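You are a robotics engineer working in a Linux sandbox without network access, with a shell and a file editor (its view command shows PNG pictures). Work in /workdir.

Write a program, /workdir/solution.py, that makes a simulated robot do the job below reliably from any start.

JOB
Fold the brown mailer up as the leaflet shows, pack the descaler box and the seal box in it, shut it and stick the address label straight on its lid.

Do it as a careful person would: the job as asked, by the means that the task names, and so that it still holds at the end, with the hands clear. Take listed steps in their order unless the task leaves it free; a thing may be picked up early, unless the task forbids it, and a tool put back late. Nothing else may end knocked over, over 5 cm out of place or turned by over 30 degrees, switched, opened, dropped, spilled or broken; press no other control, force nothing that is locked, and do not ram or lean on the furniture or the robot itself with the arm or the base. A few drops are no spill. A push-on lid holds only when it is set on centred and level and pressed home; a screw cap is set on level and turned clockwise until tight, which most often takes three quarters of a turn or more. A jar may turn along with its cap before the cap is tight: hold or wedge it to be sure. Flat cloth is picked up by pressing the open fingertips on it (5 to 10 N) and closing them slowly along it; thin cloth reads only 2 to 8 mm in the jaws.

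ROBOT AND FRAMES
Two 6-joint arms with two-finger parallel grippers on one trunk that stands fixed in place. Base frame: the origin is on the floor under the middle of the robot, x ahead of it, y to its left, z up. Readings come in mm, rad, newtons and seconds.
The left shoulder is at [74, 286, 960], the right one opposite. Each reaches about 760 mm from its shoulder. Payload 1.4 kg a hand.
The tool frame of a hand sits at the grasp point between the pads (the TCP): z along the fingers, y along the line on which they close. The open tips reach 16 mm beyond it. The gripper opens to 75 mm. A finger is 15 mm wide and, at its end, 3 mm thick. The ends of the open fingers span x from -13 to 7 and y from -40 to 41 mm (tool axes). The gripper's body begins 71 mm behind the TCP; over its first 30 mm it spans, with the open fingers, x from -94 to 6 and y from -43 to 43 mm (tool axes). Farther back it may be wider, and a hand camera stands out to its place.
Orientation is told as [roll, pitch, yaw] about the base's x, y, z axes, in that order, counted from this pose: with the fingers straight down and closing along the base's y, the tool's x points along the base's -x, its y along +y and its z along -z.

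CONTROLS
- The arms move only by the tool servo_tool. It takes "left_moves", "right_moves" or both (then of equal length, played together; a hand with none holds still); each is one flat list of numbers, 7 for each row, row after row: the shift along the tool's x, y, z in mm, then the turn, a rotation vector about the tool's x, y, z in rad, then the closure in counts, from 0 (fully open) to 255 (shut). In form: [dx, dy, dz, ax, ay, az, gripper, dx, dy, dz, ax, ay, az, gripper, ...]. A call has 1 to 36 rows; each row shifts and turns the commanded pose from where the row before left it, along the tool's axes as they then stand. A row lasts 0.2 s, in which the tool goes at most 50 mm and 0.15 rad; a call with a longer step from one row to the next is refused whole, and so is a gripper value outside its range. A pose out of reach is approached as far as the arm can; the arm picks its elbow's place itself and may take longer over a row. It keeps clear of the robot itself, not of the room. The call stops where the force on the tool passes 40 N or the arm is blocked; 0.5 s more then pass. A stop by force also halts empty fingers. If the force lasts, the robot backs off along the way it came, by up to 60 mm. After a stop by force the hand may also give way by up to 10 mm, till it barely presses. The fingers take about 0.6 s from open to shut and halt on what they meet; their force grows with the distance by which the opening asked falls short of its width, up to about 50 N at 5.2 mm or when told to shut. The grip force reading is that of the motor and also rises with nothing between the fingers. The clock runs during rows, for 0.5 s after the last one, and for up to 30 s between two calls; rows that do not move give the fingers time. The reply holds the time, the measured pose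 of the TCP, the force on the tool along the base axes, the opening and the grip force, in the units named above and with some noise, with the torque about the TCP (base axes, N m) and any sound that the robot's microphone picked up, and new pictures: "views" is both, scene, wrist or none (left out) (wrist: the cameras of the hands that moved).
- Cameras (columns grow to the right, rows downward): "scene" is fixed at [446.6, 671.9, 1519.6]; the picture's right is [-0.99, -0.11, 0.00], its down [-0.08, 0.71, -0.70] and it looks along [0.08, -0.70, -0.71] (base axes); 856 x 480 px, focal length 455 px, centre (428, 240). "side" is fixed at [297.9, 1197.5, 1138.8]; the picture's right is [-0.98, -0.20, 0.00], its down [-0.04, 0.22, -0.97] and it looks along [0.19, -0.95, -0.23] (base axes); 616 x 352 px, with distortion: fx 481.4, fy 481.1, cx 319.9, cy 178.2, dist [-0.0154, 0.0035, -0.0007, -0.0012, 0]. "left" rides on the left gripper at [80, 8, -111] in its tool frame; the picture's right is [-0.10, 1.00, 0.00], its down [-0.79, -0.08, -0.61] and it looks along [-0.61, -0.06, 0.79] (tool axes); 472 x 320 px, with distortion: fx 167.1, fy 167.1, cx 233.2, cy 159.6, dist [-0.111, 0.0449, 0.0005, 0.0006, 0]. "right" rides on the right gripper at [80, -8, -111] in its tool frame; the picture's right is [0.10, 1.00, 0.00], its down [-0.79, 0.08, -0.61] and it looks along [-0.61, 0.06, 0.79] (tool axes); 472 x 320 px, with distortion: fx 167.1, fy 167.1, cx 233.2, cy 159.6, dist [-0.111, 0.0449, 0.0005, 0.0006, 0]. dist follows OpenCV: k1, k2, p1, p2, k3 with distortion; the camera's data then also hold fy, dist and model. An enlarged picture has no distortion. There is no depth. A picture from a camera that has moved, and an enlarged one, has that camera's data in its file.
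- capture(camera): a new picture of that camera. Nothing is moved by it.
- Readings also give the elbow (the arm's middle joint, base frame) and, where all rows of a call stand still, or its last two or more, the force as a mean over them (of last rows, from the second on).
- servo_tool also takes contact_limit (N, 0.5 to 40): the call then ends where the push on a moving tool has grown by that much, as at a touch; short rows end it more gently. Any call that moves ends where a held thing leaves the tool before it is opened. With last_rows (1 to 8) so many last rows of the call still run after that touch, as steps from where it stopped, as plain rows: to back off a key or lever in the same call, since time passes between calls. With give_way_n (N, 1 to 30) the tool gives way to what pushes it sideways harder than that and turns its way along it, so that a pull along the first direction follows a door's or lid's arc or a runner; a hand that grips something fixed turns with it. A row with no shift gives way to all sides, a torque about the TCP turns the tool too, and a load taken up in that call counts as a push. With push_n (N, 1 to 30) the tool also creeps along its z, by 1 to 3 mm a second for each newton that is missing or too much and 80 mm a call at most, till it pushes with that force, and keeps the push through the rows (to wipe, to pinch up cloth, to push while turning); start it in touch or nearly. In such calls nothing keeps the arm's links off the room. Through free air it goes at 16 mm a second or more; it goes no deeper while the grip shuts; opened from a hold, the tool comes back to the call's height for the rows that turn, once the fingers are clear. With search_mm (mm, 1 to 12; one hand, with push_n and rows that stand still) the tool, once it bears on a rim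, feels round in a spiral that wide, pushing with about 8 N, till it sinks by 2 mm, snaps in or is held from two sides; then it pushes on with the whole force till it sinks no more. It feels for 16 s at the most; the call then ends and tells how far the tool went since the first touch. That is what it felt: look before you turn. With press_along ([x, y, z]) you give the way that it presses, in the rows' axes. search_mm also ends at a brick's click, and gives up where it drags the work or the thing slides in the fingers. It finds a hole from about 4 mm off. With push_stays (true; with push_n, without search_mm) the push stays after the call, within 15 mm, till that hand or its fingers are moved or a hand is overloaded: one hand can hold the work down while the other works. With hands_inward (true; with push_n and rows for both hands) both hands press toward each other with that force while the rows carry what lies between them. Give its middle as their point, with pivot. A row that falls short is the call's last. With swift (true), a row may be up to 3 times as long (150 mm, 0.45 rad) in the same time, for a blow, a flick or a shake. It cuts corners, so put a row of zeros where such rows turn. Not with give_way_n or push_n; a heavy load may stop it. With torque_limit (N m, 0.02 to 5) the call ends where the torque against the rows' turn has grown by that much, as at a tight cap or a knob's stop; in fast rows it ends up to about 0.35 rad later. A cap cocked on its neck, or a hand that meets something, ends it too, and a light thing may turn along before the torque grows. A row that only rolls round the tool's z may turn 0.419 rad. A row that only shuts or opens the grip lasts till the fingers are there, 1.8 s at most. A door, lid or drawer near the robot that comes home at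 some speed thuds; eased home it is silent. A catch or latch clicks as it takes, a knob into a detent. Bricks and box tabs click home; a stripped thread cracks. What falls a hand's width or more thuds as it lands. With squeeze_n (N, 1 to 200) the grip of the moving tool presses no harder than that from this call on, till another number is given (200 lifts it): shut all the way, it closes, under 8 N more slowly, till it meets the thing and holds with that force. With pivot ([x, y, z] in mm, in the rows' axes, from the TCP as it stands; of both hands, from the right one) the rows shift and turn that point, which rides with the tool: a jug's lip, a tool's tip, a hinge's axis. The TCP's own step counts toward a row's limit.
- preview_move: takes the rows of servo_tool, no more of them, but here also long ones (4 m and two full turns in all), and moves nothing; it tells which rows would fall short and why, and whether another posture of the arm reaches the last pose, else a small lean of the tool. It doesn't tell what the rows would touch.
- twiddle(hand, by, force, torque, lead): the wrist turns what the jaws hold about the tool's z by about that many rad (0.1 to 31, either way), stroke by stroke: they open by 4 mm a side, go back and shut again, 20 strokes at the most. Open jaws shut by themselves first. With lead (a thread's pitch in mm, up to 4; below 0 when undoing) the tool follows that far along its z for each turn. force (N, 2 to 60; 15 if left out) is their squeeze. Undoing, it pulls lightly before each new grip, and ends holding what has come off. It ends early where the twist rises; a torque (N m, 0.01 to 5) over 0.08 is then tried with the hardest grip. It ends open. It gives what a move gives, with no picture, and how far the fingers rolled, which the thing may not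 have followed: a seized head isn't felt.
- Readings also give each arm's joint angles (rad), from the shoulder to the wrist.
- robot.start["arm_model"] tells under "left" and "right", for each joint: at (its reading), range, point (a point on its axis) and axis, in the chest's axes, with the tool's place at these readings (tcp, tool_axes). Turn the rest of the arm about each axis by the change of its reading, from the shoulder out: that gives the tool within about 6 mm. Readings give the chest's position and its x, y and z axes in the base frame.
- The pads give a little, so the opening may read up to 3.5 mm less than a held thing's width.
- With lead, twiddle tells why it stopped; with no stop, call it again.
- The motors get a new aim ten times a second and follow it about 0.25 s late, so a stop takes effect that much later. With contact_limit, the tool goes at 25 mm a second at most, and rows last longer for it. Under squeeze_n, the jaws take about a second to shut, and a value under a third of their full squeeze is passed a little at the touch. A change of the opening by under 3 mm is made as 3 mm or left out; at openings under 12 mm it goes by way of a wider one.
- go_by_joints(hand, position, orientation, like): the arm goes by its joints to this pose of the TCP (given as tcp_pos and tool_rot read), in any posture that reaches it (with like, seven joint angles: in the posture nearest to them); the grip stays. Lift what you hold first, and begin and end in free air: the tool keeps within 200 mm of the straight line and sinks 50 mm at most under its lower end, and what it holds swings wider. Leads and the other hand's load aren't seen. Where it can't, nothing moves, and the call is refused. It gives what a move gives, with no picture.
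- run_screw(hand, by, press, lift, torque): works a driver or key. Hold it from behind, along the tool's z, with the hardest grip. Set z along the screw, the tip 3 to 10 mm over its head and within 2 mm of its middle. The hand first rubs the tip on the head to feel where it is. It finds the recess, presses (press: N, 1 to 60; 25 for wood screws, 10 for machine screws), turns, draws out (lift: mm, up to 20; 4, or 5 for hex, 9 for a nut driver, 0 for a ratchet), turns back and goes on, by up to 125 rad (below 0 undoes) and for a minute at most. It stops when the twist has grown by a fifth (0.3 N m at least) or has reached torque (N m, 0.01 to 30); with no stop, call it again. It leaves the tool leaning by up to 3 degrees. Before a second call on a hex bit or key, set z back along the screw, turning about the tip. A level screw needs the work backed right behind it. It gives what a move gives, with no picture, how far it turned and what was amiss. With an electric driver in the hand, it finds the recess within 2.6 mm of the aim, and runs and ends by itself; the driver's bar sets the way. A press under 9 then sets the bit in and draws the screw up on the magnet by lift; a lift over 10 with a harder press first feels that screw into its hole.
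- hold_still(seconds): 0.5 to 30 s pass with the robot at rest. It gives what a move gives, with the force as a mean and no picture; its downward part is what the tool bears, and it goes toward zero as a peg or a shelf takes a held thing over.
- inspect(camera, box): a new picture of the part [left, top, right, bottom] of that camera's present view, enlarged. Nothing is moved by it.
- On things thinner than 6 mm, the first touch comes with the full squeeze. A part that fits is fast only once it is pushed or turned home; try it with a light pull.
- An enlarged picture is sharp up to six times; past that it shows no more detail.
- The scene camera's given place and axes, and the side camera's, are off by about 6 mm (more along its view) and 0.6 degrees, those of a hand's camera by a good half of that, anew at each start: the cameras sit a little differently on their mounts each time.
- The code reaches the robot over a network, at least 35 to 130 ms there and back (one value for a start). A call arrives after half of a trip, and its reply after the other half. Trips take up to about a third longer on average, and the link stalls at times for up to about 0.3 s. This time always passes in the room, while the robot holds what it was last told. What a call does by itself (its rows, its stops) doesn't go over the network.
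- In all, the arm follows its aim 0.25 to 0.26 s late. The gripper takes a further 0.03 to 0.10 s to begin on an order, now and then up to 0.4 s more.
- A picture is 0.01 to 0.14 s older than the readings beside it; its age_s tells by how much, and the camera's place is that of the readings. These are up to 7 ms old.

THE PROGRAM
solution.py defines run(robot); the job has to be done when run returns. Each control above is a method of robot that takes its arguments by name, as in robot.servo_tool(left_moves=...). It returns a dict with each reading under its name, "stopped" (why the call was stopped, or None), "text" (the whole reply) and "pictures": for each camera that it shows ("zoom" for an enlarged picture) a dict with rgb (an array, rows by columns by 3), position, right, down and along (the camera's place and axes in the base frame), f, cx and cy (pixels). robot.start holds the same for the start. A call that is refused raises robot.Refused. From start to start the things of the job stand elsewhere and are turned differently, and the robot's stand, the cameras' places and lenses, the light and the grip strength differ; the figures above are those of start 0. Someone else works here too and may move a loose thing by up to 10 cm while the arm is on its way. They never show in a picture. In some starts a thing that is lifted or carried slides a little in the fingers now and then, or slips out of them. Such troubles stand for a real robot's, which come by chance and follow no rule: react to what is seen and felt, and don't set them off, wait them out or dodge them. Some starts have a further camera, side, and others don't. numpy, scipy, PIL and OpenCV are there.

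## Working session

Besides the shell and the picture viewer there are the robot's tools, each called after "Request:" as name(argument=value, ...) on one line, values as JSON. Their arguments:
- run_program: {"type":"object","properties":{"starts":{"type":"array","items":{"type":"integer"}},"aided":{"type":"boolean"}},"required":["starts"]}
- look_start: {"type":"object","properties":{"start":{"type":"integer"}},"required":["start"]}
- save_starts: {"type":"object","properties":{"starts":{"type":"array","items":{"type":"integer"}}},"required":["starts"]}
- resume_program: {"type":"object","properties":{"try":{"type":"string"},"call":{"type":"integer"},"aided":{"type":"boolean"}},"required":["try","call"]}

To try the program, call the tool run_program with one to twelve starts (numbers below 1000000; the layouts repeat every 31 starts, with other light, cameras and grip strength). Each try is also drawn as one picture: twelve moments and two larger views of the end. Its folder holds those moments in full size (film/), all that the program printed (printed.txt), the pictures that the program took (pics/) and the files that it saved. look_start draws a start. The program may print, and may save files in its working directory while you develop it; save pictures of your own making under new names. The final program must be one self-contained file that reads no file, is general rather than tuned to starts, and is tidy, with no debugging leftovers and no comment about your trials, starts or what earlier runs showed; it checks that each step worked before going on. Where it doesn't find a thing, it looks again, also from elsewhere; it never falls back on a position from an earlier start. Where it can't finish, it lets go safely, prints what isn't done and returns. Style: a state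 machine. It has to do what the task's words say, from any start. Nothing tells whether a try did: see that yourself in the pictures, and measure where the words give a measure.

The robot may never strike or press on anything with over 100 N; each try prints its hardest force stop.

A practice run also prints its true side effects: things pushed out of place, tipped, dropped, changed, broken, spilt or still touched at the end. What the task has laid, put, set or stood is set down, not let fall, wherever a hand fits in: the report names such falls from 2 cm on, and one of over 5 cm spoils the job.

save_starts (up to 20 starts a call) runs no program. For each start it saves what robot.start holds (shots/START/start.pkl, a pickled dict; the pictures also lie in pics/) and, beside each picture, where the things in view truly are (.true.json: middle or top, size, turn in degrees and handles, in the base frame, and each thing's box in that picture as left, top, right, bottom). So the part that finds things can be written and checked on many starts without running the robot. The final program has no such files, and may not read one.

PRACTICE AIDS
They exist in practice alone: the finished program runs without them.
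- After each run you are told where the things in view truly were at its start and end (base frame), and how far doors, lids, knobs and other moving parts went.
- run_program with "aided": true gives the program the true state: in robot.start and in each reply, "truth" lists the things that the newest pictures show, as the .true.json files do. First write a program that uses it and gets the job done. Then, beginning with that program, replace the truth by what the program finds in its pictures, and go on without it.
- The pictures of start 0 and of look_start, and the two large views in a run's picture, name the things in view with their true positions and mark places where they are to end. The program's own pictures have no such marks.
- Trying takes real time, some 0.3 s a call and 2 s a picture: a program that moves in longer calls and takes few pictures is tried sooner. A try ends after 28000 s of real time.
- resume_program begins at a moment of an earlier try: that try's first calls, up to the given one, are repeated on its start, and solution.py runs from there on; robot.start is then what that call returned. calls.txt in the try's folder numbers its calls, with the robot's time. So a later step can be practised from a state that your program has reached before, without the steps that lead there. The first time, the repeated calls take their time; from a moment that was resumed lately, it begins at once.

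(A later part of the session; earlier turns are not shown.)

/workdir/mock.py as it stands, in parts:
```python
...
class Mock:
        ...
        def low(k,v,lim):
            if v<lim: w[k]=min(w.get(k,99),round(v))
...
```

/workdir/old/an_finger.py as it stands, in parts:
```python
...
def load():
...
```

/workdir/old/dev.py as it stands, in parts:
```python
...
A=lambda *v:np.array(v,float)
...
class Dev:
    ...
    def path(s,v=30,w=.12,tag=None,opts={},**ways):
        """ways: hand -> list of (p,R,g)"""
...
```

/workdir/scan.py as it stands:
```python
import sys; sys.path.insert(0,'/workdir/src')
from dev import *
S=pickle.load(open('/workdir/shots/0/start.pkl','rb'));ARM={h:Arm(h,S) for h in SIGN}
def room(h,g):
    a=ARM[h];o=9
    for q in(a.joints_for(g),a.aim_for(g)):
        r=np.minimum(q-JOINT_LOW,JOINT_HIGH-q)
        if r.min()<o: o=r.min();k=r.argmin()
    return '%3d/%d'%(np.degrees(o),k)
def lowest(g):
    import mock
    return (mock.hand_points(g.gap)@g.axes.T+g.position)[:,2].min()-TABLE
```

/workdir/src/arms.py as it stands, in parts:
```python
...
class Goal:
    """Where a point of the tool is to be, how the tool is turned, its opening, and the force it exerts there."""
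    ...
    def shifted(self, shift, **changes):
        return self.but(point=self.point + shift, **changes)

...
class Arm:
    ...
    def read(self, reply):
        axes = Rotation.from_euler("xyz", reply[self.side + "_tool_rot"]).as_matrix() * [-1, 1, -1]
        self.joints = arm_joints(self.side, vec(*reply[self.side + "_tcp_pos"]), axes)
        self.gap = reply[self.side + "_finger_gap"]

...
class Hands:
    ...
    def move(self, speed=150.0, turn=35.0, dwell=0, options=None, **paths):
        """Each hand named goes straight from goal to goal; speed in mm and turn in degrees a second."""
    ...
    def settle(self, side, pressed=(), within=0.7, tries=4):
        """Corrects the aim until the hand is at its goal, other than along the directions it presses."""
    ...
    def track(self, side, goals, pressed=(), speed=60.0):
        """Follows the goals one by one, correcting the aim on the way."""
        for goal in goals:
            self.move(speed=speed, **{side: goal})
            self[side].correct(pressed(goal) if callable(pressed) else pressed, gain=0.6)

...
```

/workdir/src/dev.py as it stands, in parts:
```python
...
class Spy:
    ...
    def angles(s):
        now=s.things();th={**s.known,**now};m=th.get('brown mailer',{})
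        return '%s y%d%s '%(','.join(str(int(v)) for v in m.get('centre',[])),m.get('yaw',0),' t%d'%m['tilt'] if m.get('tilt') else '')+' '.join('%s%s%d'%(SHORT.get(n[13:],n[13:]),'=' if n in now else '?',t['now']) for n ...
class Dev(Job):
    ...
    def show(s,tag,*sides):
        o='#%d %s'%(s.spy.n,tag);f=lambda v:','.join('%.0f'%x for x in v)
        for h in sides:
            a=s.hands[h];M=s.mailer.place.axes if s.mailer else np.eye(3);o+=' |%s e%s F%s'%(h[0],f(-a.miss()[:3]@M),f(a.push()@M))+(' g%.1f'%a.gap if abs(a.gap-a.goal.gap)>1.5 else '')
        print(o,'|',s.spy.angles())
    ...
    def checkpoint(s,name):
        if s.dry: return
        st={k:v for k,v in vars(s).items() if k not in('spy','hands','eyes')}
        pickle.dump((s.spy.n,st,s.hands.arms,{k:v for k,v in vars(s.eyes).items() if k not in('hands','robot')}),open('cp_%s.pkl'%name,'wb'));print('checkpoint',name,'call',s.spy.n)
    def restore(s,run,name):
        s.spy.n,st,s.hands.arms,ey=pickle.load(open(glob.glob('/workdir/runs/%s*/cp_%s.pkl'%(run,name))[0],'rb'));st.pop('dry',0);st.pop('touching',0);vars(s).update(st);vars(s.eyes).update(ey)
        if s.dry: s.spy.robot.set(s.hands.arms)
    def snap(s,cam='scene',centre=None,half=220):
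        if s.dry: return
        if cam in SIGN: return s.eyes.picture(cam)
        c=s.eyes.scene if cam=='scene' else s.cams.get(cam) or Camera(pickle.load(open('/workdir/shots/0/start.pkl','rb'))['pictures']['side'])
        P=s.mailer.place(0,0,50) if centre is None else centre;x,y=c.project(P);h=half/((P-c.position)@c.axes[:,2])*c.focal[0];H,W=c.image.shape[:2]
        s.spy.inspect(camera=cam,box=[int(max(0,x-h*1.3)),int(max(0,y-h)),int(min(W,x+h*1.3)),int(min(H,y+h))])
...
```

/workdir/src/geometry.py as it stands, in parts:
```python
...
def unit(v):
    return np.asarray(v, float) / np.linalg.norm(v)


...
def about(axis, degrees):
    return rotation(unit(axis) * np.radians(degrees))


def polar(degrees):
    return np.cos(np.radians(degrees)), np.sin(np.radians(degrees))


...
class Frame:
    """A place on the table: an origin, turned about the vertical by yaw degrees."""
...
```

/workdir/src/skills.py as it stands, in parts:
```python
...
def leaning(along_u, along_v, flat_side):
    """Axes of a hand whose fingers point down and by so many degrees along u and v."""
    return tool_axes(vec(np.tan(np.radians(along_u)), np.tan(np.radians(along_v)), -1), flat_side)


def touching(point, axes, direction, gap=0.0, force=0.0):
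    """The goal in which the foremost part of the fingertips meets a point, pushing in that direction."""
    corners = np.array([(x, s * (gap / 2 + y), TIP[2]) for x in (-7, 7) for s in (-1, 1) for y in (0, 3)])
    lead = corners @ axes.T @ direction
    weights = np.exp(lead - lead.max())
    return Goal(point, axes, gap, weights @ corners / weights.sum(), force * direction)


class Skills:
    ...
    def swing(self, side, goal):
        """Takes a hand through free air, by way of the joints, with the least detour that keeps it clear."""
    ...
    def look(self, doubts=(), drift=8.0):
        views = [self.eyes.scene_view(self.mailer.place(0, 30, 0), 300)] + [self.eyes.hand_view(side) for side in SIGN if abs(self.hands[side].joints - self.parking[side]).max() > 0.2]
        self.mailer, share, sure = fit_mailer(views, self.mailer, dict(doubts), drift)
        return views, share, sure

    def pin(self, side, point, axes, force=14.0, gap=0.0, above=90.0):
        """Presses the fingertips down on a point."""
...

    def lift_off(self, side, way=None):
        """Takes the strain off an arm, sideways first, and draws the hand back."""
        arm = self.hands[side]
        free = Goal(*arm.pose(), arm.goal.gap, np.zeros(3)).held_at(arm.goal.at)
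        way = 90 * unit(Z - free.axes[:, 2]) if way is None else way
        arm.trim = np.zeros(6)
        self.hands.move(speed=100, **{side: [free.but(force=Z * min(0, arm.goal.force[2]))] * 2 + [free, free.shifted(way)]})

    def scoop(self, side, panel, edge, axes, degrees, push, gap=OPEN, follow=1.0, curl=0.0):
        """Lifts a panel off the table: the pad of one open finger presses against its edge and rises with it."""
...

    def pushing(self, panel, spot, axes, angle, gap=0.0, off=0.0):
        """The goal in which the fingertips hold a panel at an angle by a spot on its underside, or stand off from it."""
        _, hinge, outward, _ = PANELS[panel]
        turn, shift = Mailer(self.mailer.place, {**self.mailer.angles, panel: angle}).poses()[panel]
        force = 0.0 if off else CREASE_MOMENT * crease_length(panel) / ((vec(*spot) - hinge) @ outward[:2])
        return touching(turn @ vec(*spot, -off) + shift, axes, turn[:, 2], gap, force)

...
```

```bash
cd /workdir && python3 - <<'E'
import json,glob,numpy as np
L=json.load(open('layouts.json'));print(type(L),(L[0] if isinstance(L,list) else list(L.items())[0]))
for n in range(31):
    T={}
    for f in glob.glob(f'shots/{n}/pics/*.true.json'):
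        t=json.load(open(f));t=t['things'] if isinstance(t,dict) else t
        for x in t: T[x['name']]=x
    try:
        d,s,l=(np.array((T[k].get('centre') or T[k].get('middle') or T[k].get('top'))[:2],float) for k in('descaler box','seal box','address label'))
    except Exception as e: print(n,'?',[k for k in T if 'mailer' not in k]);continue
    a=(l-d)/np.linalg.norm(l-d);b=np.array([-a[1],a[0]]);f=l+38*a
    C=np.array([f+i*59*a+j*60*b for i in(-1,1) for j in(-1,1)]);k=C[:,1].argmax()
    print(n,d,s,l,'dir%4d'%np.degrees(np.arctan2(a[1],a[0])),'yaws',T['descaler box'].get('yaw'),T['seal box'].get('yaw'),T['address label'].get('yaw'),'feeder top-left',C[k].round())
E
```

```text
<class 'dict'> ('0', {'mailer': [424.3145827424427, 114.6700661819205, -1.4740467103089696], 'label': [616.0, -241.0, -0.29670597283903605]})
0 [ 561. -416.] [ 586. -335.] [ 616. -241.] dir  72 yaws -17.0 -17.0 -17.0 feeder top-left [ 588. -130.]
1 [ 424. -114.] [ 480. -178.] [ 543. -253.] dir -49 yaws -139.0 -139.0 -139.0 feeder top-left [ 575. -198.]
2 [ 382. -234.] [ 436. -169.] [498. -93.] dir  50 yaws -39.0 -39.0 -39.0 feeder top-left [513.  20.]
3 [ 651. -135.] [ 570. -159.] [ 476. -186.] dir-163 yaws 106.0 106.0 106.0 feeder top-left [ 479. -123.]
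4 [ 379. -166.] [ 463. -158.] [ 561. -149.] dir   5 yaws -84.0 -84.0 -84.0 feeder top-left [652. -80.]
5 [674. -91.] [ 593. -115.] [ 499. -144.] dir-163 yaws 107.0 107.0 107.0 feeder top-left [502. -80.]
6 [ 457. -231.] [ 475. -314.] [ 497. -409.] dir -77 yaws -167.0 -167.0 -167.0 feeder top-left [ 551. -375.]
7 [ 628. -238.] [ 554. -280.] [ 469. -329.] dir-150 yaws 120.0 120.0 120.0 feeder top-left [ 457. -266.]
8 [635. -55.] [ 611. -137.] [ 583. -231.] dir-106 yaws 163.0 163.0 163.0 feeder top-left [ 531. -194.]
9 [486. -86.] [ 561. -125.] [ 648. -171.] dir -27 yaws -118.0 -118.0 -118.0 feeder top-left [ 657. -108.]
10 [ 459. -102.] [544. -91.] [641. -78.] dir   7 yaws -83.0 -83.0 -83.0 feeder top-left [729.  -6.]
11 [ 342. -287.] [ 416. -243.] [ 500. -193.] dir  30 yaws -59.0 -59.0 -59.0 feeder top-left [553. -92.]
12 [ 547. -205.] [ 621. -165.] [ 708. -118.] dir  28 yaws -62.0 -62.0 -62.0 feeder top-left [765. -19.]
13 [ 375. -413.] [ 386. -329.] [ 399. -232.] dir  82 yaws -8.0 -8.0 -8.0 feeder top-left [ 352. -128.]
14 [ 482. -337.] [ 549. -285.] [ 626. -225.] dir  37 yaws -52.0 -52.0 -52.0 feeder top-left [ 666. -118.]
15 [ 367. -230.] [ 341. -311.] [ 311. -404.] dir-107 yaws 162.0 162.0 162.0 feeder top-left [ 260. -366.]
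16 [ 503. -287.] [ 421. -310.] [ 327. -337.] dir-164 yaws 106.0 106.0 106.0 feeder top-left [ 331. -274.]
17 [ 379. -149.] [ 463. -163.] [ 559. -180.] dir  -9 yaws -100.0 -100.0 -100.0 feeder top-left [ 548. -117.]
18 [ 577. -299.] [ 499. -267.] [ 408. -229.] dir 157 yaws 67.0 67.0 67.0 feeder top-left [ 341. -136.]
19 [ 620. -222.] [ 549. -176.] [ 466. -123.] dir 147 yaws 57.0 57.0 57.0 feeder top-left [417. -20.]
20 [ 405. -249.] [ 456. -180.] [ 514. -102.] dir  53 yaws -36.0 -36.0 -36.0 feeder top-left [524.  12.]
21 [ 653. -256.] [ 619. -179.] [579. -89.] dir 113 yaws 24.0 24.0 24.0 feeder top-left [595.  24.]
22 [552. -88.] [ 547. -173.] [ 541. -270.] dir -93 yaws 176.0 176.0 176.0 feeder top-left [ 482. -245.]
23 [ 571. -425.] [ 598. -344.] [ 628. -251.] dir  71 yaws -18.0 -18.0 -18.0 feeder top-left [ 601. -140.]
24 [ 506. -272.] [ 423. -257.] [ 326. -239.] dir 169 yaws 80.0 80.0 80.0 feeder top-left [ 241. -162.]
25 [ 540. -184.] [ 457. -169.] [ 360. -152.] dir 169 yaws 80.0 80.0 80.0 feeder top-left [275. -76.]
26 [ 313. -269.] [ 342. -189.] [375. -97.] dir  70 yaws -20.0 -20.0 -20.0 feeder top-left [351.  15.]
27 [ 237. -182.] [ 318. -158.] [ 412. -131.] dir  16 yaws -74.0 -74.0 -74.0 feeder top-left [488. -46.]
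28 [588. -54.] [ 575. -138.] [ 559. -235.] dir -99 yaws 171.0 171.0 171.0 feeder top-left [ 503. -205.]
29 [ 587. -183.] [ 504. -162.] [ 409. -138.] dir 165 yaws 76.0 76.0 76.0 feeder top-left [330. -56.]
30 [ 391. -250.] [ 440. -181.] [ 496. -101.] dir  54 yaws -35.0 -35.0 -35.0 feeder top-left [503.  13.]
```

```bash
cd /workdir
python3 - <<'E'
import re
s=open('src/skills.py').read()
s=s.replace('''def touching(point, axes, direction, gap=0.0, force=0.0):
    """The goal in which the foremost part of the fingertips meets a point, pushing in that direction."""
    corners = np.array([(x, s * (gap / 2 + y), TIP[2]) for x in (-7, 7) for s in (-1, 1) for y in (0, 3)])
''','''def touching(point, axes, direction, gap=0.0, force=0.0, finger=None):
    """The goal in which the foremost part of the fingertips, or of the one on that side, meets a point and pushes."""
    sides = (-1, 1) if finger is None else (np.sign(axes[:, 1] @ finger),)
    corners = np.array([(x, s * (gap / 2 + y), TIP[2]) for x in (-7, 7) for s in sides for y in (0, 3)])
''')
s=s.replace("def pushing(self, panel, spot, axes, angle, gap=0.0, off=0.0):","def pushing(self, panel, spot, axes, angle, gap=0.0, off=0.0, finger=None):").replace("axes, turn[:, 2], gap, force)","axes, turn[:, 2], gap, force, finger)")
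s=s.replace('''    def lift_off(''','''    def drag(self, side, target):
        """Draws the mailer along with the hand that pins it."""
        arm, place = self.hands[side], self.mailer.place
        pinned = arm.goal.shifted(target - place.origin)
        self.hands.move(speed=80, **{side: [arm.goal.but(force=-6 * Z), pinned.but(force=2.6 * unit(target - place.origin) - 6 * Z)]})
        self.hands.settle(side, pressed=[Z], within=2)
        self.hands.move(**{side: pinned})
        self.mailer.place = Frame(*target[:2], place.yaw)

    def lift_off(''')
open('src/skills.py','w').write(s)
E
cat > solution.py <<'E'
import sys; sys.path.insert(0,'/workdir/src')
from dev import *
@experiment
def run(d):
    d.restore('034_start0','B');H=d.hands;P=d.mailer.place;A=P.axes
    d.mailer.angles['right back ear']=-38
    d.swing('right',Goal(P(-60,-170,130),A@leaning(25,15,-U),40))
    d.pin('left',P(25,8,CARD),A@leaning(0,0,-U),force=16,above=150);d.drag('left',vec(405,275,TABLE));d.show('dragged','left')
    d.look();P=d.mailer.place;A=P.axes
    H.move(left=H['left'].goal.but(force=A@vec(0,-2.5,-16)))
    d.touching=('front',)
    d.scoop('right','front',(-30,-LID_HINGE),A@leaning(30,5,-U),30,6.5,gap=40,follow=.3)
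    d.mailer.angles['front']=12;d.look({'front':8});P=d.mailer.place;A=P.axes
    ax=A@leaning(20,48,-U);low=lambda v:touching(P(-30,v,1),ax,-Z,40,finger=-A[:,1])
    H.move(right=[low(-135).shifted(15*Z),low(-132)]);H.settle('right',within=1.5);d.show('entry','right')
    H.move(speed=50,right=low(-114).but(force=A@vec(0,1.5,-1)));d.show('under','right')
    def push(a,**k): return d.pushing('front',(-30,-113),ax,a,40,finger=-A[:,1],**k)
    for a,f in((25,4),(50,4),(80,4),(110,4),(130,5),(138,9),(143,13)):
        g=push(a);H.track('right',[g.but(force=unit(g.force)*f)]);d.show('push %d'%a,'right')
    d.snap()
    H.move(speed=80,right=[push(a,off=2) for a in(135,110,85,65)]);d.lift_off('right',A@vec(-20,-30,90));d.show('released','right')
    d.lift_off('left',120*Z);d.show('free')
    d.mailer.angles.update(front=78);d.look({'front':15,'left front ear':15,'right front ear':15})
    d.checkpoint('F')
E
python3 mock.py 0
```

```text
MOCK drag 83 {'left back': -9, 'left lid': -7, 'left right back ear': -2, 'left right wing': -7}
MOCK drag 85 {'left back': -9, 'left lid': -7, 'left right back ear': -2, 'left right wing': -7}
MOCK scoop 109 {'arms(aim)': 2}
MOCK scoop 118 {'arms(aim)': -22, 'right reach': (np.float64(-0.26), '[63. 81. 13. 55. 72. 52.]')}
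MOCK scoop 121 {'right reach': (np.float64(-0.26), '[63. 81. 13. 56. 71. 52.]'), 'arms(aim)': -19}
MOCK run 19 {'arms(aim)': -10}
MOCK run 21 {'arms(aim)': -10}
mock done
```

```bash
cd /workdir && sed -i "s/leaning(30,5,-U),30,6.5,gap=40,follow=.3/leaning(38,6,-U),30,6.5,gap=30,follow=.2/; s/vec(405,275,TABLE)/vec(400,270,TABLE)/; s/P(25,8,CARD)/P(45,12,CARD)/" solution.py && python3 mock.py 0
```

```text
MOCK drag 83 {'left back': -9, 'left lid': -7, 'left right back ear': -8, 'left right wing': -7}
MOCK drag 85 {'left back': -9, 'left lid': -7, 'left right back ear': -8, 'left right wing': -7}
MOCK scoop 118 {'arms(aim)': -11}
MOCK scoop 121 {'arms(aim)': -3}
MOCK run 19 {'arms(aim)': -17}
MOCK run 21 {'arms(aim)': -13}
mock done
```

Request:
resume_program(try="034_start0", call=174, aided=true)

```text
start 0: the program ran to its end; ended at 352 s after 41 calls; force stops 0; side effects: none; picture: runs/035_start0/film.png
truly, at the start (base frame, mm): brown mailer middle [424.0, 115.0, 741.0], turned -84.0 degrees; descaler box middle [561.0, -416.0, 762.0], turned -17.0 degrees; brown mailer inside top [428.0, 115.0, 743.0], turned -84.0 degrees; seal box middle [586.0, -335.0, 761.0], turned -17.0 degrees; address label middle [616.0, -241.0, 827.0], turned -17.0 degrees; brown mailer right front ear middle [345.0, -16.0, 741.0], turned to -0.0 degrees (shut 90.0, open 0.0); brown mailer front wall middle [332.0, 106.0, 741.0], turned to 0.0 degrees (shut 90.0, open 0.0); brown mailer right outer wall middle [437.0, -15.0, 741.0], turned to 0.0 degrees (shut 90.0, open 0.0); brown mailer right wall top middle [440.0, -49.0, 741.0], turned to 0.0 degrees (shut 90.0, open 0.0); brown mailer left front ear middle [321.0, 228.0, 741.0], turned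 to -0.0 degrees (shut 90.0, open 0.0); brown mailer right inner wall middle [443.0, -84.0, 741.0], turned to 0.0 degrees (shut 90.0, open 0.0); brown mailer left outer wall middle [412.0, 244.0, 741.0], turned to 0.0 degrees (shut 90.0, open 0.0); brown mailer right back ear middle [527.0, 2.0, 741.0], turned to 0.0 degrees (shut 90.0, open 0.0); brown mailer back wall middle [517.0, 124.0, 741.0], turned to -0.0 degrees (shut 90.0, open 0.0); brown mailer left wall top middle [408.0, 279.0, 741.0], turned to 0.0 degrees (shut 90.0, open 0.0); brown mailer left inner wall middle [405.0, 313.0, 741.0], turned to 0.0 degrees (shut 90.0, open 0.0)
truly, at the end (base frame, mm): brown mailer middle [398.0, 273.0, 741.0], turned 10.0 degrees; descaler box middle [561.0, -416.0, 762.0], turned -17.0 degrees; brown mailer inside top [398.0, 277.0, 743.0], turned 10.0 degrees; seal box middle [586.0, -335.0, 761.0], turned -17.0 degrees; address label middle [616.0, -241.0, 827.0], turned -17.0 degrees; brown mailer lid middle [378.0, 387.0, 845.0], turned to -36.9 degrees (shut 90.0, open 0.0); brown mailer right lid wing middle [487.0, 406.0, 846.0], turned to -0.0 degrees (shut 90.0, open 0.0); brown mailer back wall middle [387.0, 339.0, 773.0], turned to 80.4 degrees (shut 90.0, open 0.0); brown mailer right back ear middle [501.0, 373.0, 769.0], turned to -32.2 degrees (shut 90.0, open 0.0); brown mailer right outer wall middle [526.0, 295.0, 742.0], turned to 0.0 degrees (shut 90.0, open 0.0); brown mailer tuck flap middle [367.0, 450.0, 905.0], turned to -1.2 degrees (shut 90.0, open 0.0); brown mailer right wall top middle [561.0, 301.0, 742.0], turned to -0.0 degrees (shut 90.0, open 0.0); brown mailer front wall middle [414.0, 181.0, 742.0], turned to 0.0 degrees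 (shut 90.0, open 0.0); brown mailer right front ear middle [535.0, 203.0, 742.0], turned to 0.0 degrees (shut 90.0, open 0.0); brown mailer left lid wing middle [270.0, 368.0, 846.0], turned to 0.0 degrees (shut 90.0, open 0.0); brown mailer right inner wall middle [595.0, 307.0, 742.0], turned to -0.0 degrees (shut 90.0, open 0.0)
truly, parts that move: brown mailer right front ear turns from 90 (shut) to 0 (open) degrees: -0 at the start, -0 to -0 on the way, 0 at the end; brown mailer front wall turns from 90 (shut) to 0 (open) degrees: 0 at the start, 0 to 0.2 on the way, 0 at the end; brown mailer right outer wall turns from 90 (shut) to 0 (open) degrees: 0 at the start, 0 to 0.1 on the way, 0 at the end; brown mailer right wall top turns from 90 (shut) to 0 (open) degrees: 0 at the start, 0 to 0 on the way, -0 at the end; brown mailer left front ear turns from 90 (shut) to 0 (open) degrees: -0 at the start, -0 to -0 on the way, 0 at the end; brown mailer right inner wall turns from 90 (shut) to 0 (open) degrees: 0 at the start, 0 to 0 on the way, -0 at the end; brown mailer left outer wall turns from 90 (shut) to 0 (open) degrees: 0 at the start, 0 to 0.1 on the way, 0 at the end; brown mailer right back ear turns from 90 (shut) to 0 (open) degrees: 0 at the start, -76.5 to 0 on the way, -32.2 at the end
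#185 dragged |l e1,2,0 F-1,-0,-17 | 400,266,741 y13 B=80 lbe=-38 LID=-36 rbe=-32 TF?-1
   seen  q0.71 [401.5 263.9] 12.5 back=81 lid=-36 flap=-2 lbe=-41 rbe=-38
#194 on edge |r e-3,-2,2 F2,7,-6 | 400,266,741 y13 B=80 lbe?-38 LID=-36 rbe=-32 TF?-1
#195 scooped |r e1,67,23 F0,0,-1 | 399,272,741 y10 B=80 lbe?-38 LID=-36 rbe=-32 TF?-1
   seen  q0.63 ~1 [400.7 268.4] 10.0 front=-1 back=81 lid=-36 flap=-2 lbe=-41 rbe=-38
#200 entry |r e-0,-0,1 F0,1,-0 | 399,272,741 y10 B=80 lbe?-38 LID=-36 rbe=-32 TF?-1
#201 under |r e9,-12,0 F0,6,-4 | 399,272,741 y10 B=80 lbe?-38 LID=-36 rbe=-32 TF?-1
#202 push 25 |r e8,22,27 F-0,-0,1 | 398,273,741 y10 B=80 lbe?-38 LID=-36 rbe=-32 TF?-1
#203 push 50 |r e-2,8,8 F0,0,-0 | 398,273,741 y10 B=80 lbe?-38 LID=-36 rbe=-32 TF?-1
#204 push 80 |r e-6,2,2 F-0,1,-1 | 398,273,741 y10 B=80 lbe?-38 LID=-36 rbe=-32 TF?-1
#205 push 110 |r e-9,-10,-19 F0,1,-1 | 398,273,741 y10 B=80 lbe?-38 LID=-36 rbe=-32 TF?-1
#206 push 130 |r e-9,-13,-23 F0,1,-1 | 398,273,741 y10 B=80 lbe?-38 LID=-36 rbe=-32 TF?-1
#207 push 138 |r e-14,-10,-31 F0,1,-1 | 398,273,741 y10 B=80 lbe=-38 LID=-36 rbe=-32 TF?-1
#208 push 143 |r e-16,-9,-28 F0,2,-3 | 398,273,741 y10 B=80 lbe=-38 LID=-36 rbe=-32 TF?-1
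#211 released |r e4,-1,-3 F-0,0,0 | 398,273,741 y10 B=80 lbe=-38 LID=-36 rbe=-32 TF?-1
#212 free | 398,273,741 y10 B=80 lbe?-38 LID=-36 rbe=-32 TF=-1
   seen  q0.60 ~1 ~2 ~2 [400.6 269. ] 9.6 front=-3 back=81 lid=-36 flap=-2 lbe=-41 rfe=3 rbe=-38
checkpoint F call 215
```

```bash
cd /workdir && sed -i "s/leaning(38,6,-U),30,6.5,gap=30,follow=.2/leaning(36,11,-U),30,7,gap=50,follow=.3/; s/P(45,12,CARD)/P(10,14,CARD)/; s/(-30,-LID_HINGE)/(-40,-LID_HINGE)/; s/P(-30,v,1)/P(-40,v,1)/; s/(-30,-113)/(-40,-113)/; s/vec(0,-2.5,-16)/vec(0,-3,-20)/" solution.py && python3 mock.py 0
```

```text
MOCK drag 83 {'left back': -11, 'left lid': -8, 'left right wing': -9, 'left right back ear': -3}
MOCK drag 85 {'left back': -11, 'left lid': -8, 'left right back ear': -3, 'left right wing': -9}
MOCK scoop 109 {'arms(aim)': 3}
MOCK scoop 118 {'arms(aim)': -14}
MOCK scoop 121 {'arms(aim)': -14}
MOCK run 19 {'arms(aim)': -2}
MOCK run 21 {'arms(aim)': -11}
mock done
```

Request:
resume_program(try="034_start0", call=174, aided=true)

```text
start 0: the program ran to its end; ended at 358 s after 47 calls; force stops 0; side effects: none; picture: runs/036_start0/film.png
truly, at the start (base frame, mm): brown mailer middle [424.0, 115.0, 741.0], turned -84.0 degrees; descaler box middle [561.0, -416.0, 762.0], turned -17.0 degrees; brown mailer inside top [428.0, 115.0, 743.0], turned -84.0 degrees; seal box middle [586.0, -335.0, 761.0], turned -17.0 degrees; address label middle [616.0, -241.0, 827.0], turned -17.0 degrees; brown mailer right front ear middle [345.0, -16.0, 741.0], turned to -0.0 degrees (shut 90.0, open 0.0); brown mailer front wall middle [332.0, 106.0, 741.0], turned to 0.0 degrees (shut 90.0, open 0.0); brown mailer right outer wall middle [437.0, -15.0, 741.0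], turned to 0.0 degrees (shut 90.0, open 0.0); brown mailer right wall top middle [440.0, -49.0, 741.0], turned to 0.0 degrees (shut 90.0, open 0.0); brown mailer left front ear middle [321.0, 228.0, 741.0], turned to -0.0 degrees (shut 90.0, open 0.0); brown mailer right inner wall middle [443.0, -84.0, 741.0], turned to 0.0 degrees (shut 90.0, open 0.0); brown mailer left outer wall middle [412.0, 244.0, 741.0], turned to 0.0 degrees (shut 90.0, open 0.0); brown mailer right back ear middle [527.0, 2.0, 741.0], turned to 0.0 degrees (shut 90.0, open 0.0); brown mailer back wall middle [517.0, 124.0, 741.0], turned to -0.0 degrees (shut 90.0, open 0.0); brown mailer left wall top middle [408.0, 279.0, 741.0], turned to 0.0 degrees (shut 90.0, open 0.0); brown mailer left inner wall middle [405.0, 313.0, 741.0], turned to 0.0 degrees (shut 90.0, open 0.0)
truly, at the end (base frame, mm): brown mailer middle [400.0, 265.0, 741.0], turned 12.0 degrees; descaler box middle [561.0, -416.0, 762.0], turned -17.0 degrees; brown mailer inside top [399.0, 269.0, 743.0], turned 12.0 degrees; seal box middle [586.0, -335.0, 761.0], turned -17.0 degrees; address label middle [616.0, -241.0, 827.0], turned -17.0 degrees; brown mailer lid middle [377.0, 378.0, 845.0], turned to -37.0 degrees (shut 90.0, open 0.0); brown mailer back wall middle [386.0, 330.0, 773.0], turned to 80.5 degrees (shut 90.0, open 0.0); brown mailer right lid wing middle [485.0, 401.0, 846.0], turned to -0.0 degrees (shut 90.0, open 0.0); brown mailer left lid wing middle [268.0, 356.0, 846.0], turned to 0.0 degrees (shut 90.0, open 0.0); brown mailer tuck flap middle [364.0, 441.0, 905.0], turned to -1.2 degrees (shut 90.0, open 0.0); brown mailer right back ear middle [499.0, 368.0, 769.0], turned to -32.6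 degrees (shut 90.0, open 0.0); brown mailer front wall middle [419.0, 174.0, 741.0], turned to -0.0 degrees (shut 90.0, open 0.0); brown mailer right outer wall middle [527.0, 291.0, 742.0], turned to 0.0 degrees (shut 90.0, open 0.0); brown mailer left back ear middle [269.0, 323.0, 768.0], turned to -38.8 degrees (shut 90.0, open 0.0); brown mailer left outer wall middle [273.0, 238.0, 742.0], turned to 0.0 degrees (shut 90.0, open 0.0); brown mailer right wall top middle [561.0, 298.0, 742.0], turned to -0.0 degrees (shut 90.0, open 0.0)
truly, parts that move: brown mailer right front ear turns from 90 (shut) to 0 (open) degrees: -0 at the start, -0 to -0 on the way, 0 at the end; brown mailer front wall turns from 90 (shut) to 0 (open) degrees: 0 at the start, 0 to 0 on the way, -0 at the end; brown mailer right outer wall turns from 90 (shut) to 0 (open) degrees: 0 at the start, 0 to 0.1 on the way, 0 at the end; brown mailer right wall top turns from 90 (shut) to 0 (open) degrees: 0 at the start, 0 to 0 on the way, -0 at the end; brown mailer left front ear turns from 90 (shut) to 0 (open) degrees: -0 at the start, -0 to -0 on the way, 0 at the end; brown mailer right inner wall turns from 90 (shut) to 0 (open) degrees: 0 at the start, 0 to 0 on the way, 0 at the end; brown mailer left outer wall turns from 90 (shut) to 0 (open) degrees: 0 at the start, 0 to 0.1 on the way, 0 at the end; brown mailer right back ear turns from 90 (shut) to 0 (open) degrees: 0 at the start, -38.7 to 0 on the way, -32.6 at the end
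#186 dragged |l e4,2,1 F-2,-1,-16 | 400,265,741 y12 B=80 lbe=-38 LID=-37 rbe=-32 TF?-1
   seen  q0.71 [401.8 262.4] 11.1 back=81 lid=-36 flap=-2 lbe=-41 rbe=-38
#197 on edge |r e-7,-3,2 F2,7,-3 | 400,265,741 y12 B=80 lbe=-38 LID=-37 rbe=-32 TF?-1
#198 scooped |r e1,72,33 F0,0,-0 | 400,265,741 y12 B=80 lbe=-38 LID=-37 rbe=-32 TF?-1
   seen  q0.62 ~1 [402.  261.4] 11.2 front=-2 back=81 lid=-36 flap=-2 lbe=-41 rbe=-38
#206 entry |r e-0,1,1 F-0,-1,-0 | 400,265,741 y12 B=80 lbe=-38 LID=-37 rbe=-32 TF?-1
#207 under |r e10,-12,1 F0,5,-3 | 400,265,741 y12 B=80 lbe=-38 LID=-37 rbe=-32 TF?-1
#208 push 25 |r e9,18,26 F-0,-1,1 | 400,265,741 y12 B=80 lbe=-38 LID=-37 rbe=-32 TF?-1
#209 push 50 |r e-2,7,6 F-0,-1,0 | 400,265,741 y12 B=80 lbe=-38 LID=-37 rbe=-32 TF?-1
#210 push 80 |r e-3,2,4 F-0,0,-1 | 400,265,741 y12 B=80 lbe=-38 LID=-37 rbe=-32 TF?-1
#211 push 110 |r e-7,-8,-17 F-0,0,-0 | 400,265,741 y12 B=80 lbe=-38 LID=-37 rbe=-32 TF?-1
#212 push 130 |r e-9,-11,-21 F-0,0,-0 | 400,265,741 y12 B=80 lbe=-38 LID=-37 rbe=-32 TF?-1
#213 push 138 |r e-17,-10,-28 F0,1,-1 | 400,265,741 y12 B=80 lbe=-38 LID=-37 rbe=-32 TF?-1
#214 push 143 |r e-17,-10,-28 F0,1,-2 | 400,265,741 y12 B=80 lbe=-38 LID=-37 rbe=-32 TF?-1
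#217 released |r e1,3,-3 F-1,-1,1 | 400,265,741 y12 B=80 lbe=-38 LID=-37 rbe=-32 TF?-1
#218 free | 400,265,741 y12 B=80 lbe=-38 LID=-37 rbe=-32 TF=-1
   seen  q0.70 ~1 ~2 ~1 [401.7 262.4] 11.1 front=-2 back=81 lid=-36 flap=-2 lfe=-1 lbe=-41 rfe=4 rbe=-38
checkpoint F call 221
```

```bash
cd /workdir && cat > /tmp/a.py <<'E'
import sys; sys.path.insert(0,'/workdir')
from scan import *
for x,y in((400,233),(410,243),(390,215)):
  P=Frame(x,y,8);print(x,y)
  for u in(-40,-75):
   for lu in(0,10):
    o=[]
    for a,lv in((0,8),(15,3),(30,-2),(30,8)):
        ax=P.axes@leaning(lu,lv,-U);c,s=polar(a)
        o.append(room('right',touching(P(u,-61.5-63*c,63*s),ax,-Z,50,finger=-P.axes[:,1]).but(force=P.axes@vec(0,7,3))))
    print('  u',u,'lu',lu,o)
E
python3 /tmp/a.py
```

```text
400 233
  u -40 lu 0 ['-15/2', '-15/2', '-15/2', '-15/2']
  u -40 lu 10 [' 19/2', '  1/2', '-15/2', ' 11/2']
  u -75 lu 0 [' 16/2', ' -3/2', '-15/2', '  8/2']
  u -75 lu 10 [' 34/2', ' 23/2', '  2/2', ' 28/2']
410 243
  u -40 lu 0 ['-15/2', '-15/2', '-15/2', '-15/2']
  u -40 lu 10 ['  6/2', '-15/2', '-15/2', ' -9/2']
  u -75 lu 0 ['  3/2', '-15/2', '-15/2', '-15/2']
  u -75 lu 10 [' 26/2', ' 12/2', '-15/2', ' 20/2']
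390 215
  u -40 lu 0 [' 11/2', '-15/2', '-15/2', '  1/2']
  u -40 lu 10 [' 31/2', ' 20/2', ' -1/2', ' 26/2']
  u -75 lu 0 [' 30/2', ' 18/2', ' -7/2', ' 24/2']
  u -75 lu 10 [' 43/2', ' 34/2', ' 21/2', ' 39/2']
```

```bash
cd /workdir
cat > solution.py <<'E'
import sys; sys.path.insert(0,'/workdir/src')
from dev import *
@experiment
def run(d):
    d.restore('034_start0','B');H=d.hands;P=d.mailer.place;A=P.axes
    d.mailer.angles['right back ear']=-38
    d.swing('right',Goal(P(-60,-190,130),A@leaning(20,40,-U)))
    d.touching=('front','back','lid','right wing','right back ear')
    d.pin('left',P(0,14,CARD),A@leaning(0,0,-U),force=8,above=150);d.drag('left',vec(398,285,TABLE));d.show('dragged','left')
    d.look();P=d.mailer.place;A=P.axes
    def corner(lean,f): return touching(P(0,56,CARD),A@leaning(0,-lean,-U),-Z,0,f)
    d.lift_off('left',8*Z);H.move(left=corner(0,0).shifted(6*Z));H.settle('left',within=1.5);H.move(speed=50,left=corner(0,4));d.show('corner','left')
    for l in(25,40,52): H.move(left=corner(l,4));d.show('lean %d'%l,'left')
    d.snap('side');d.snap()
    ax=A@leaning(15,55,-U);low=lambda v:touching(P(-35,v,1),ax,-Z)
    H.move(right=[low(-140).shifted(25*Z),low(-135).shifted(2*Z)]);H.settle('right',within=2);d.show('entry','right')
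    H.move(speed=60,right=low(-102).but(force=A@vec(0,1,-1)));d.show('under','right')
    H.move(left=corner(0,4));d.show('upright','left','right');d.snap('side')
    d.lift_off('left',20*Z);g=touching(P(5,14,CARD),A@leaning(0,0,-U),-Z,0,18);H.move(left=g.shifted(20*Z,force=(0,0,0)));H.move(speed=50,left=g);d.show('pinned','left','right')
    def push(a,**k): return d.pushing('front',(-35,-113),A@leaning(15,np.interp(a,(80,130),(55,45)),-U),a,**k)
    for a,f in((25,4),(50,4),(80,4),(110,4),(130,5),(138,9),(143,13)):
        g=push(a);H.track('right',[g.but(force=unit(g.force)*f)]);d.show('push %d'%a,'right')
    d.snap()
    H.move(speed=80,right=[push(a,off=2) for a in(135,110,85,65)]);d.lift_off('right',A@vec(-20,-30,90));d.show('released','right')
    d.lift_off('left',120*Z);d.show('free')
    d.mailer.angles.update(front=78);d.look({'front':15,'left front ear':15,'right front ear':15})
    d.checkpoint('F')
E
python3 mock.py 0
```

```text
MOCK run 13 {'left flap': -10, 'left left wing': -10}
MOCK run 13 {'left flap': -27}
MOCK run 16 {'right board': -11}
MOCK run 17 {'right board': -8}
MOCK run 18 {'left flap': -33, 'left left wing': -21}
MOCK run 22 {'right board': -1}
mock done
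```

Request:
resume_program(try="034_start0", call=174, aided=true)

```text
start 0: the program ran to its end; ended at 358 s after 51 calls; force stops 0; side effects: none; picture: runs/037_start0/film.png
truly, at the start (base frame, mm): brown mailer middle [424.0, 115.0, 741.0], turned -84.0 degrees; descaler box middle [561.0, -416.0, 762.0], turned -17.0 degrees; brown mailer inside top [428.0, 115.0, 743.0], turned -84.0 degrees; seal box middle [586.0, -335.0, 761.0], turned -17.0 degrees; address label middle [616.0, -241.0, 827.0], turned -17.0 degrees; brown mailer right front ear middle [345.0, -16.0, 741.0], turned to -0.0 degrees (shut 90.0, open 0.0); brown mailer front wall middle [332.0, 106.0, 741.0], turned to 0.0 degrees (shut 90.0, open 0.0); brown mailer right outer wall middle [437.0, -15.0, 741.0], turned to 0.0 degrees (shut 90.0, open 0.0); brown mailer right wall top middle [440.0, -49.0, 741.0], turned to 0.0 degrees (shut 90.0, open 0.0); brown mailer left front ear middle [321.0, 228.0, 741.0], turned to -0.0 degrees (shut 90.0, open 0.0); brown mailer right inner wall middle [443.0, -84.0, 741.0], turned to 0.0 degrees (shut 90.0, open 0.0); brown mailer left outer wall middle [412.0, 244.0, 741.0], turned to 0.0 degrees (shut 90.0, open 0.0); brown mailer right back ear middle [527.0, 2.0, 741.0], turned to 0.0 degrees (shut 90.0, open 0.0); brown mailer back wall middle [517.0, 124.0, 741.0], turned to -0.0 degrees (shut 90.0, open 0.0); brown mailer left wall top middle [408.0, 279.0, 741.0], turned to 0.0 degrees (shut 90.0, open 0.0); brown mailer left inner wall middle [405.0, 313.0, 741.0], turned to 0.0 degrees (shut 90.0, open 0.0)
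truly, at the end (base frame, mm): brown mailer middle [391.0, 280.0, 742.0], turned 13.0 degrees; descaler box middle [561.0, -416.0, 762.0], turned -17.0 degrees; brown mailer inside top [390.0, 284.0, 743.0], turned 13.0 degrees; seal box middle [586.0, -335.0, 761.0], turned -17.0 degrees; address label middle [616.0, -241.0, 827.0], turned -17.0 degrees; brown mailer front wall middle [408.0, 212.0, 771.0], turned to 73.5 degrees (shut 90.0, open 0.0); brown mailer back wall middle [372.0, 363.0, 763.0], turned to 43.3 degrees (shut 90.0, open 0.0); brown mailer left front ear middle [289.0, 183.0, 770.0], turned to -1.3 degrees (shut 90.0, open 0.0); brown mailer right front ear middle [527.0, 240.0, 770.0], turned to -1.3 degrees (shut 90.0, open 0.0); brown mailer right outer wall middle [518.0, 311.0, 742.0], turned to 0.0 degrees (shut 90.0, open 0.0); brown mailer right back ear middle [490.0, 391.0, 761.0], turned to -4.2 degrees (shut 90.0, open 0.0); brown mailer lid middle [352.0, 442.0, 794.0], turned to -34.1 degrees (shut 90.0, open 0.0); brown mailer left outer wall middle [265.0, 250.0, 742.0], turned to -0.0 degrees (shut 90.0, open 0.0); brown mailer left back ear middle [252.0, 336.0, 759.0], turned to -9.2 degrees (shut 90.0, open 0.0); brown mailer right wall top middle [552.0, 319.0, 742.0], turned to -0.0 degrees (shut 90.0, open 0.0); brown mailer right lid wing middle [460.0, 469.0, 795.0], turned to -0.0 degrees (shut 90.0, open 0.0)
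truly, parts that move: brown mailer right front ear turns from 90 (shut) to 0 (open) degrees: -0 at the start, -3.9 to 0.2 on the way, -1.3 at the end; brown mailer front wall turns from 90 (shut) to 0 (open) degrees: 0 at the start, 0 to 136.7 on the way, 73.5 at the end; brown mailer right outer wall turns from 90 (shut) to 0 (open) degrees: 0 at the start, 0 to 1 on the way, 0 at the end; brown mailer right wall top turns from 90 (shut) to 0 (open) degrees: 0 at the start, 0 to 0 on the way, -0 at the end; brown mailer left front ear turns from 90 (shut) to 0 (open) degrees: -0 at the start, -3.9 to 0.5 on the way, -1.3 at the end; brown mailer right inner wall turns from 90 (shut) to 0 (open) degrees: 0 at the start, 0 to 0 on the way, 0 at the end; brown mailer left outer wall turns from 90 (shut) to 0 (open) degrees: 0 at the start, 0 to 0.6 on the way, -0 at the end; brown mailer right back ear turns from 90 (shut) to 0 (open) degrees: 0 at the start, -38.7 to 0 on the way, -4.2 at the end
#188 dragged |l e-1,-5,-0 F-2,-3,-6 | 395,266,741 y12 B=80 lbe=-38 LID=-37 rbe=-32 TF?-1
   seen  q0.65 [396.7 263.9] 11.2 back=81 lid=-36 flap=-2 lbe=-41 rbe=-38
#198 corner |l e4,2,1 F-0,-0,-5 | 393,269,742 y12 B=76 lbe=-38 LID=-36 rbe=-28 TF?-1
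#199 lean 25 |l e2,9,1 F0,-2,-5 | 392,279,742 y14 B=55 lbe=-17 LID=-37 rbe=-6 TF?-1
#200 lean 40 |l e2,10,0 F0,-3,-6 | 392,279,745 y14 t3 B=41 lbe=-7 LID=-37 rbe=-3 TF?-1
#201 lean 52 |l e2,10,1 F0,-3,-6 | 392,278,747 y14 t5 B=30 lbe=-4 LID=-34 rbe=-2 TF?-1
#205 entry |r e1,1,1 F0,1,-0 | 392,278,747 y14 t5 B=30 lbe=-4 LID=-33 rbe=-2 TF?-1
#206 under |r e-1,-2,0 F1,4,-2 | 392,278,747 y14 t5 B=30 lbe=-4 LID=-33 rbe=-2 TF?-1
#207 upright |l e3,7,1 F-0,-1,-5 |r e-1,-2,0 F1,4,-2 | 392,278,747 y14 t5 B=41 lbe=-6 LID=-33 rbe=-3 RO=1 TF?-1
#211 pinned |l e-1,1,-0 F0,-0,-18 |r e-3,0,-0 F1,3,-1 | 391,280,741 y13 B=43 F=14 lbe=-9 LID=-34 rbe=-4 TF?-1
#212 push 25 |r e1,7,-4 F-1,-0,5 | 391,280,741 y13 B=43 F=22 lbe=-9 LID=-34 rbe=-4 TF?-1
#213 push 50 |r e-2,-3,-8 F-1,1,4 | 391,280,741 y13 B=43 F=33 lbe=-9 LID=-34 rbe=-4 TF?-1
#214 push 80 |r e-6,-5,-3 F0,5,2 | 391,280,741 y13 B=43 F=61 lbe=-9 LID=-34 rbe=-4 TF?-1
#215 push 110 |r e3,-2,5 F0,5,-2 | 391,280,741 y13 B=43 F=95 lbe=-9 LID=-34 rbe=-4 TF?-1
#216 push 130 |r e2,5,5 F0,4,-3 | 391,280,741 y13 B=43 F=120 lbe=-9 LID=-34 rbe=-4 TF?-1
#217 push 138 |r e2,9,3 F-1,3,-5 | 391,280,741 y13 B=43 F=134 lbe=-9 LID=-34 rbe=-4 TF?-1
#218 push 143 |r e1,8,4 F-1,4,-8 | 391,280,741 y13 B=43 F=136 lbe=-9 lfe=-3 LID=-34 rbe=-4 rfe=-3 TF?-1
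#221 released |r e1,1,-3 F-0,-1,0 | 391,280,741 y13 B=43 F=73 lbe=-9 lfe=-1 LID=-34 rbe=-4 rfe=-1 TF?-1
#222 free | 391,280,742 y13 B=43 F=73 lbe=-9 lfe=-1 LID=-34 rbe=-4 rfe=-1 TF?-1
   seen  q0.56 ~1 ~1 ~2 [393.3 277.8] 13.0 front=76 back=81 lid=-36 flap=-2 lfe=-3 lbe=-41 rfe=-2 rbe=-38
checkpoint F call 225
```

```bash
cd /workdir
cat > solution.py <<'E'
import sys; sys.path.insert(0,'/workdir/src')
from dev import *
@experiment
def run(d):
    d.restore('037_start0','F');H=d.hands;d.mailer.angles.update({'back':43,'left back ear':-9,'right back ear':-4});P=d.mailer.place;A=P.axes
    d.touching=('front','back','lid','right wing','left wing','flap')
    d.pin('left',P(0,10,CARD),A@leaning(0,0,-U),force=8,above=150);d.drag('left',vec(395,215,TABLE));d.lift_off('left',120*Z);d.show('dragged','left')
    d.look({'back':10,'lid':10});P=d.mailer.place;A=P.axes
    def at(r,a): c,s=polar(a);return P(0,HALF_DEPTH+r*c,r*s)
    def sh(r,a,az,t): return Goal(at(r,a),A@about(Z,az)@leaning(0,-t,-U))
    d.swing('left',sh(290,30,20,20))
    d.pin('right',P(0,-8,CARD),A@leaning(40,14,-U),force=11);H.move(right=H['right'].goal.but(force=A@vec(0,1.5,-11)));d.show('pin','right')
    H.move(left=[sh(265,6,25,42),sh(205,6,22,50),sh(185,20,18,52),sh(165,45,10,55),sh(110,38,5,58),sh(75,25,0,58)]);d.show('under','left')
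    def push(a,**k): return d.pushing('back',(0,113),A@leaning(0,-np.interp(a,(110,150),(58,46)),-U),a,**k)
    for top in(100,120,135):
        for a,f in((45,3),(75,4),(100,5),(120,8),(135,12)):
            if top-60<a<=top: g=push(a);H.track('left',[g.but(force=unit(g.force)*f)])
        d.show('push %d'%top,'left')
        H.move(speed=80,left=[push(a,off=2) for a in(top-10,75,50)]);d.show('released')
    d.lift_off('left',A@vec(0,50,0));d.lift_off('right');d.show('free')
    d.mailer.angles.update(back=86,lid=-25,flap=0);d.look({'back':20,'lid':25,'flap':15,'left back ear':20,'right back ear':20})
    d.checkpoint('B')
E
python3 mock.py 0
```

```text
MOCK run 13 {'left trunk': -3}
mock done
```

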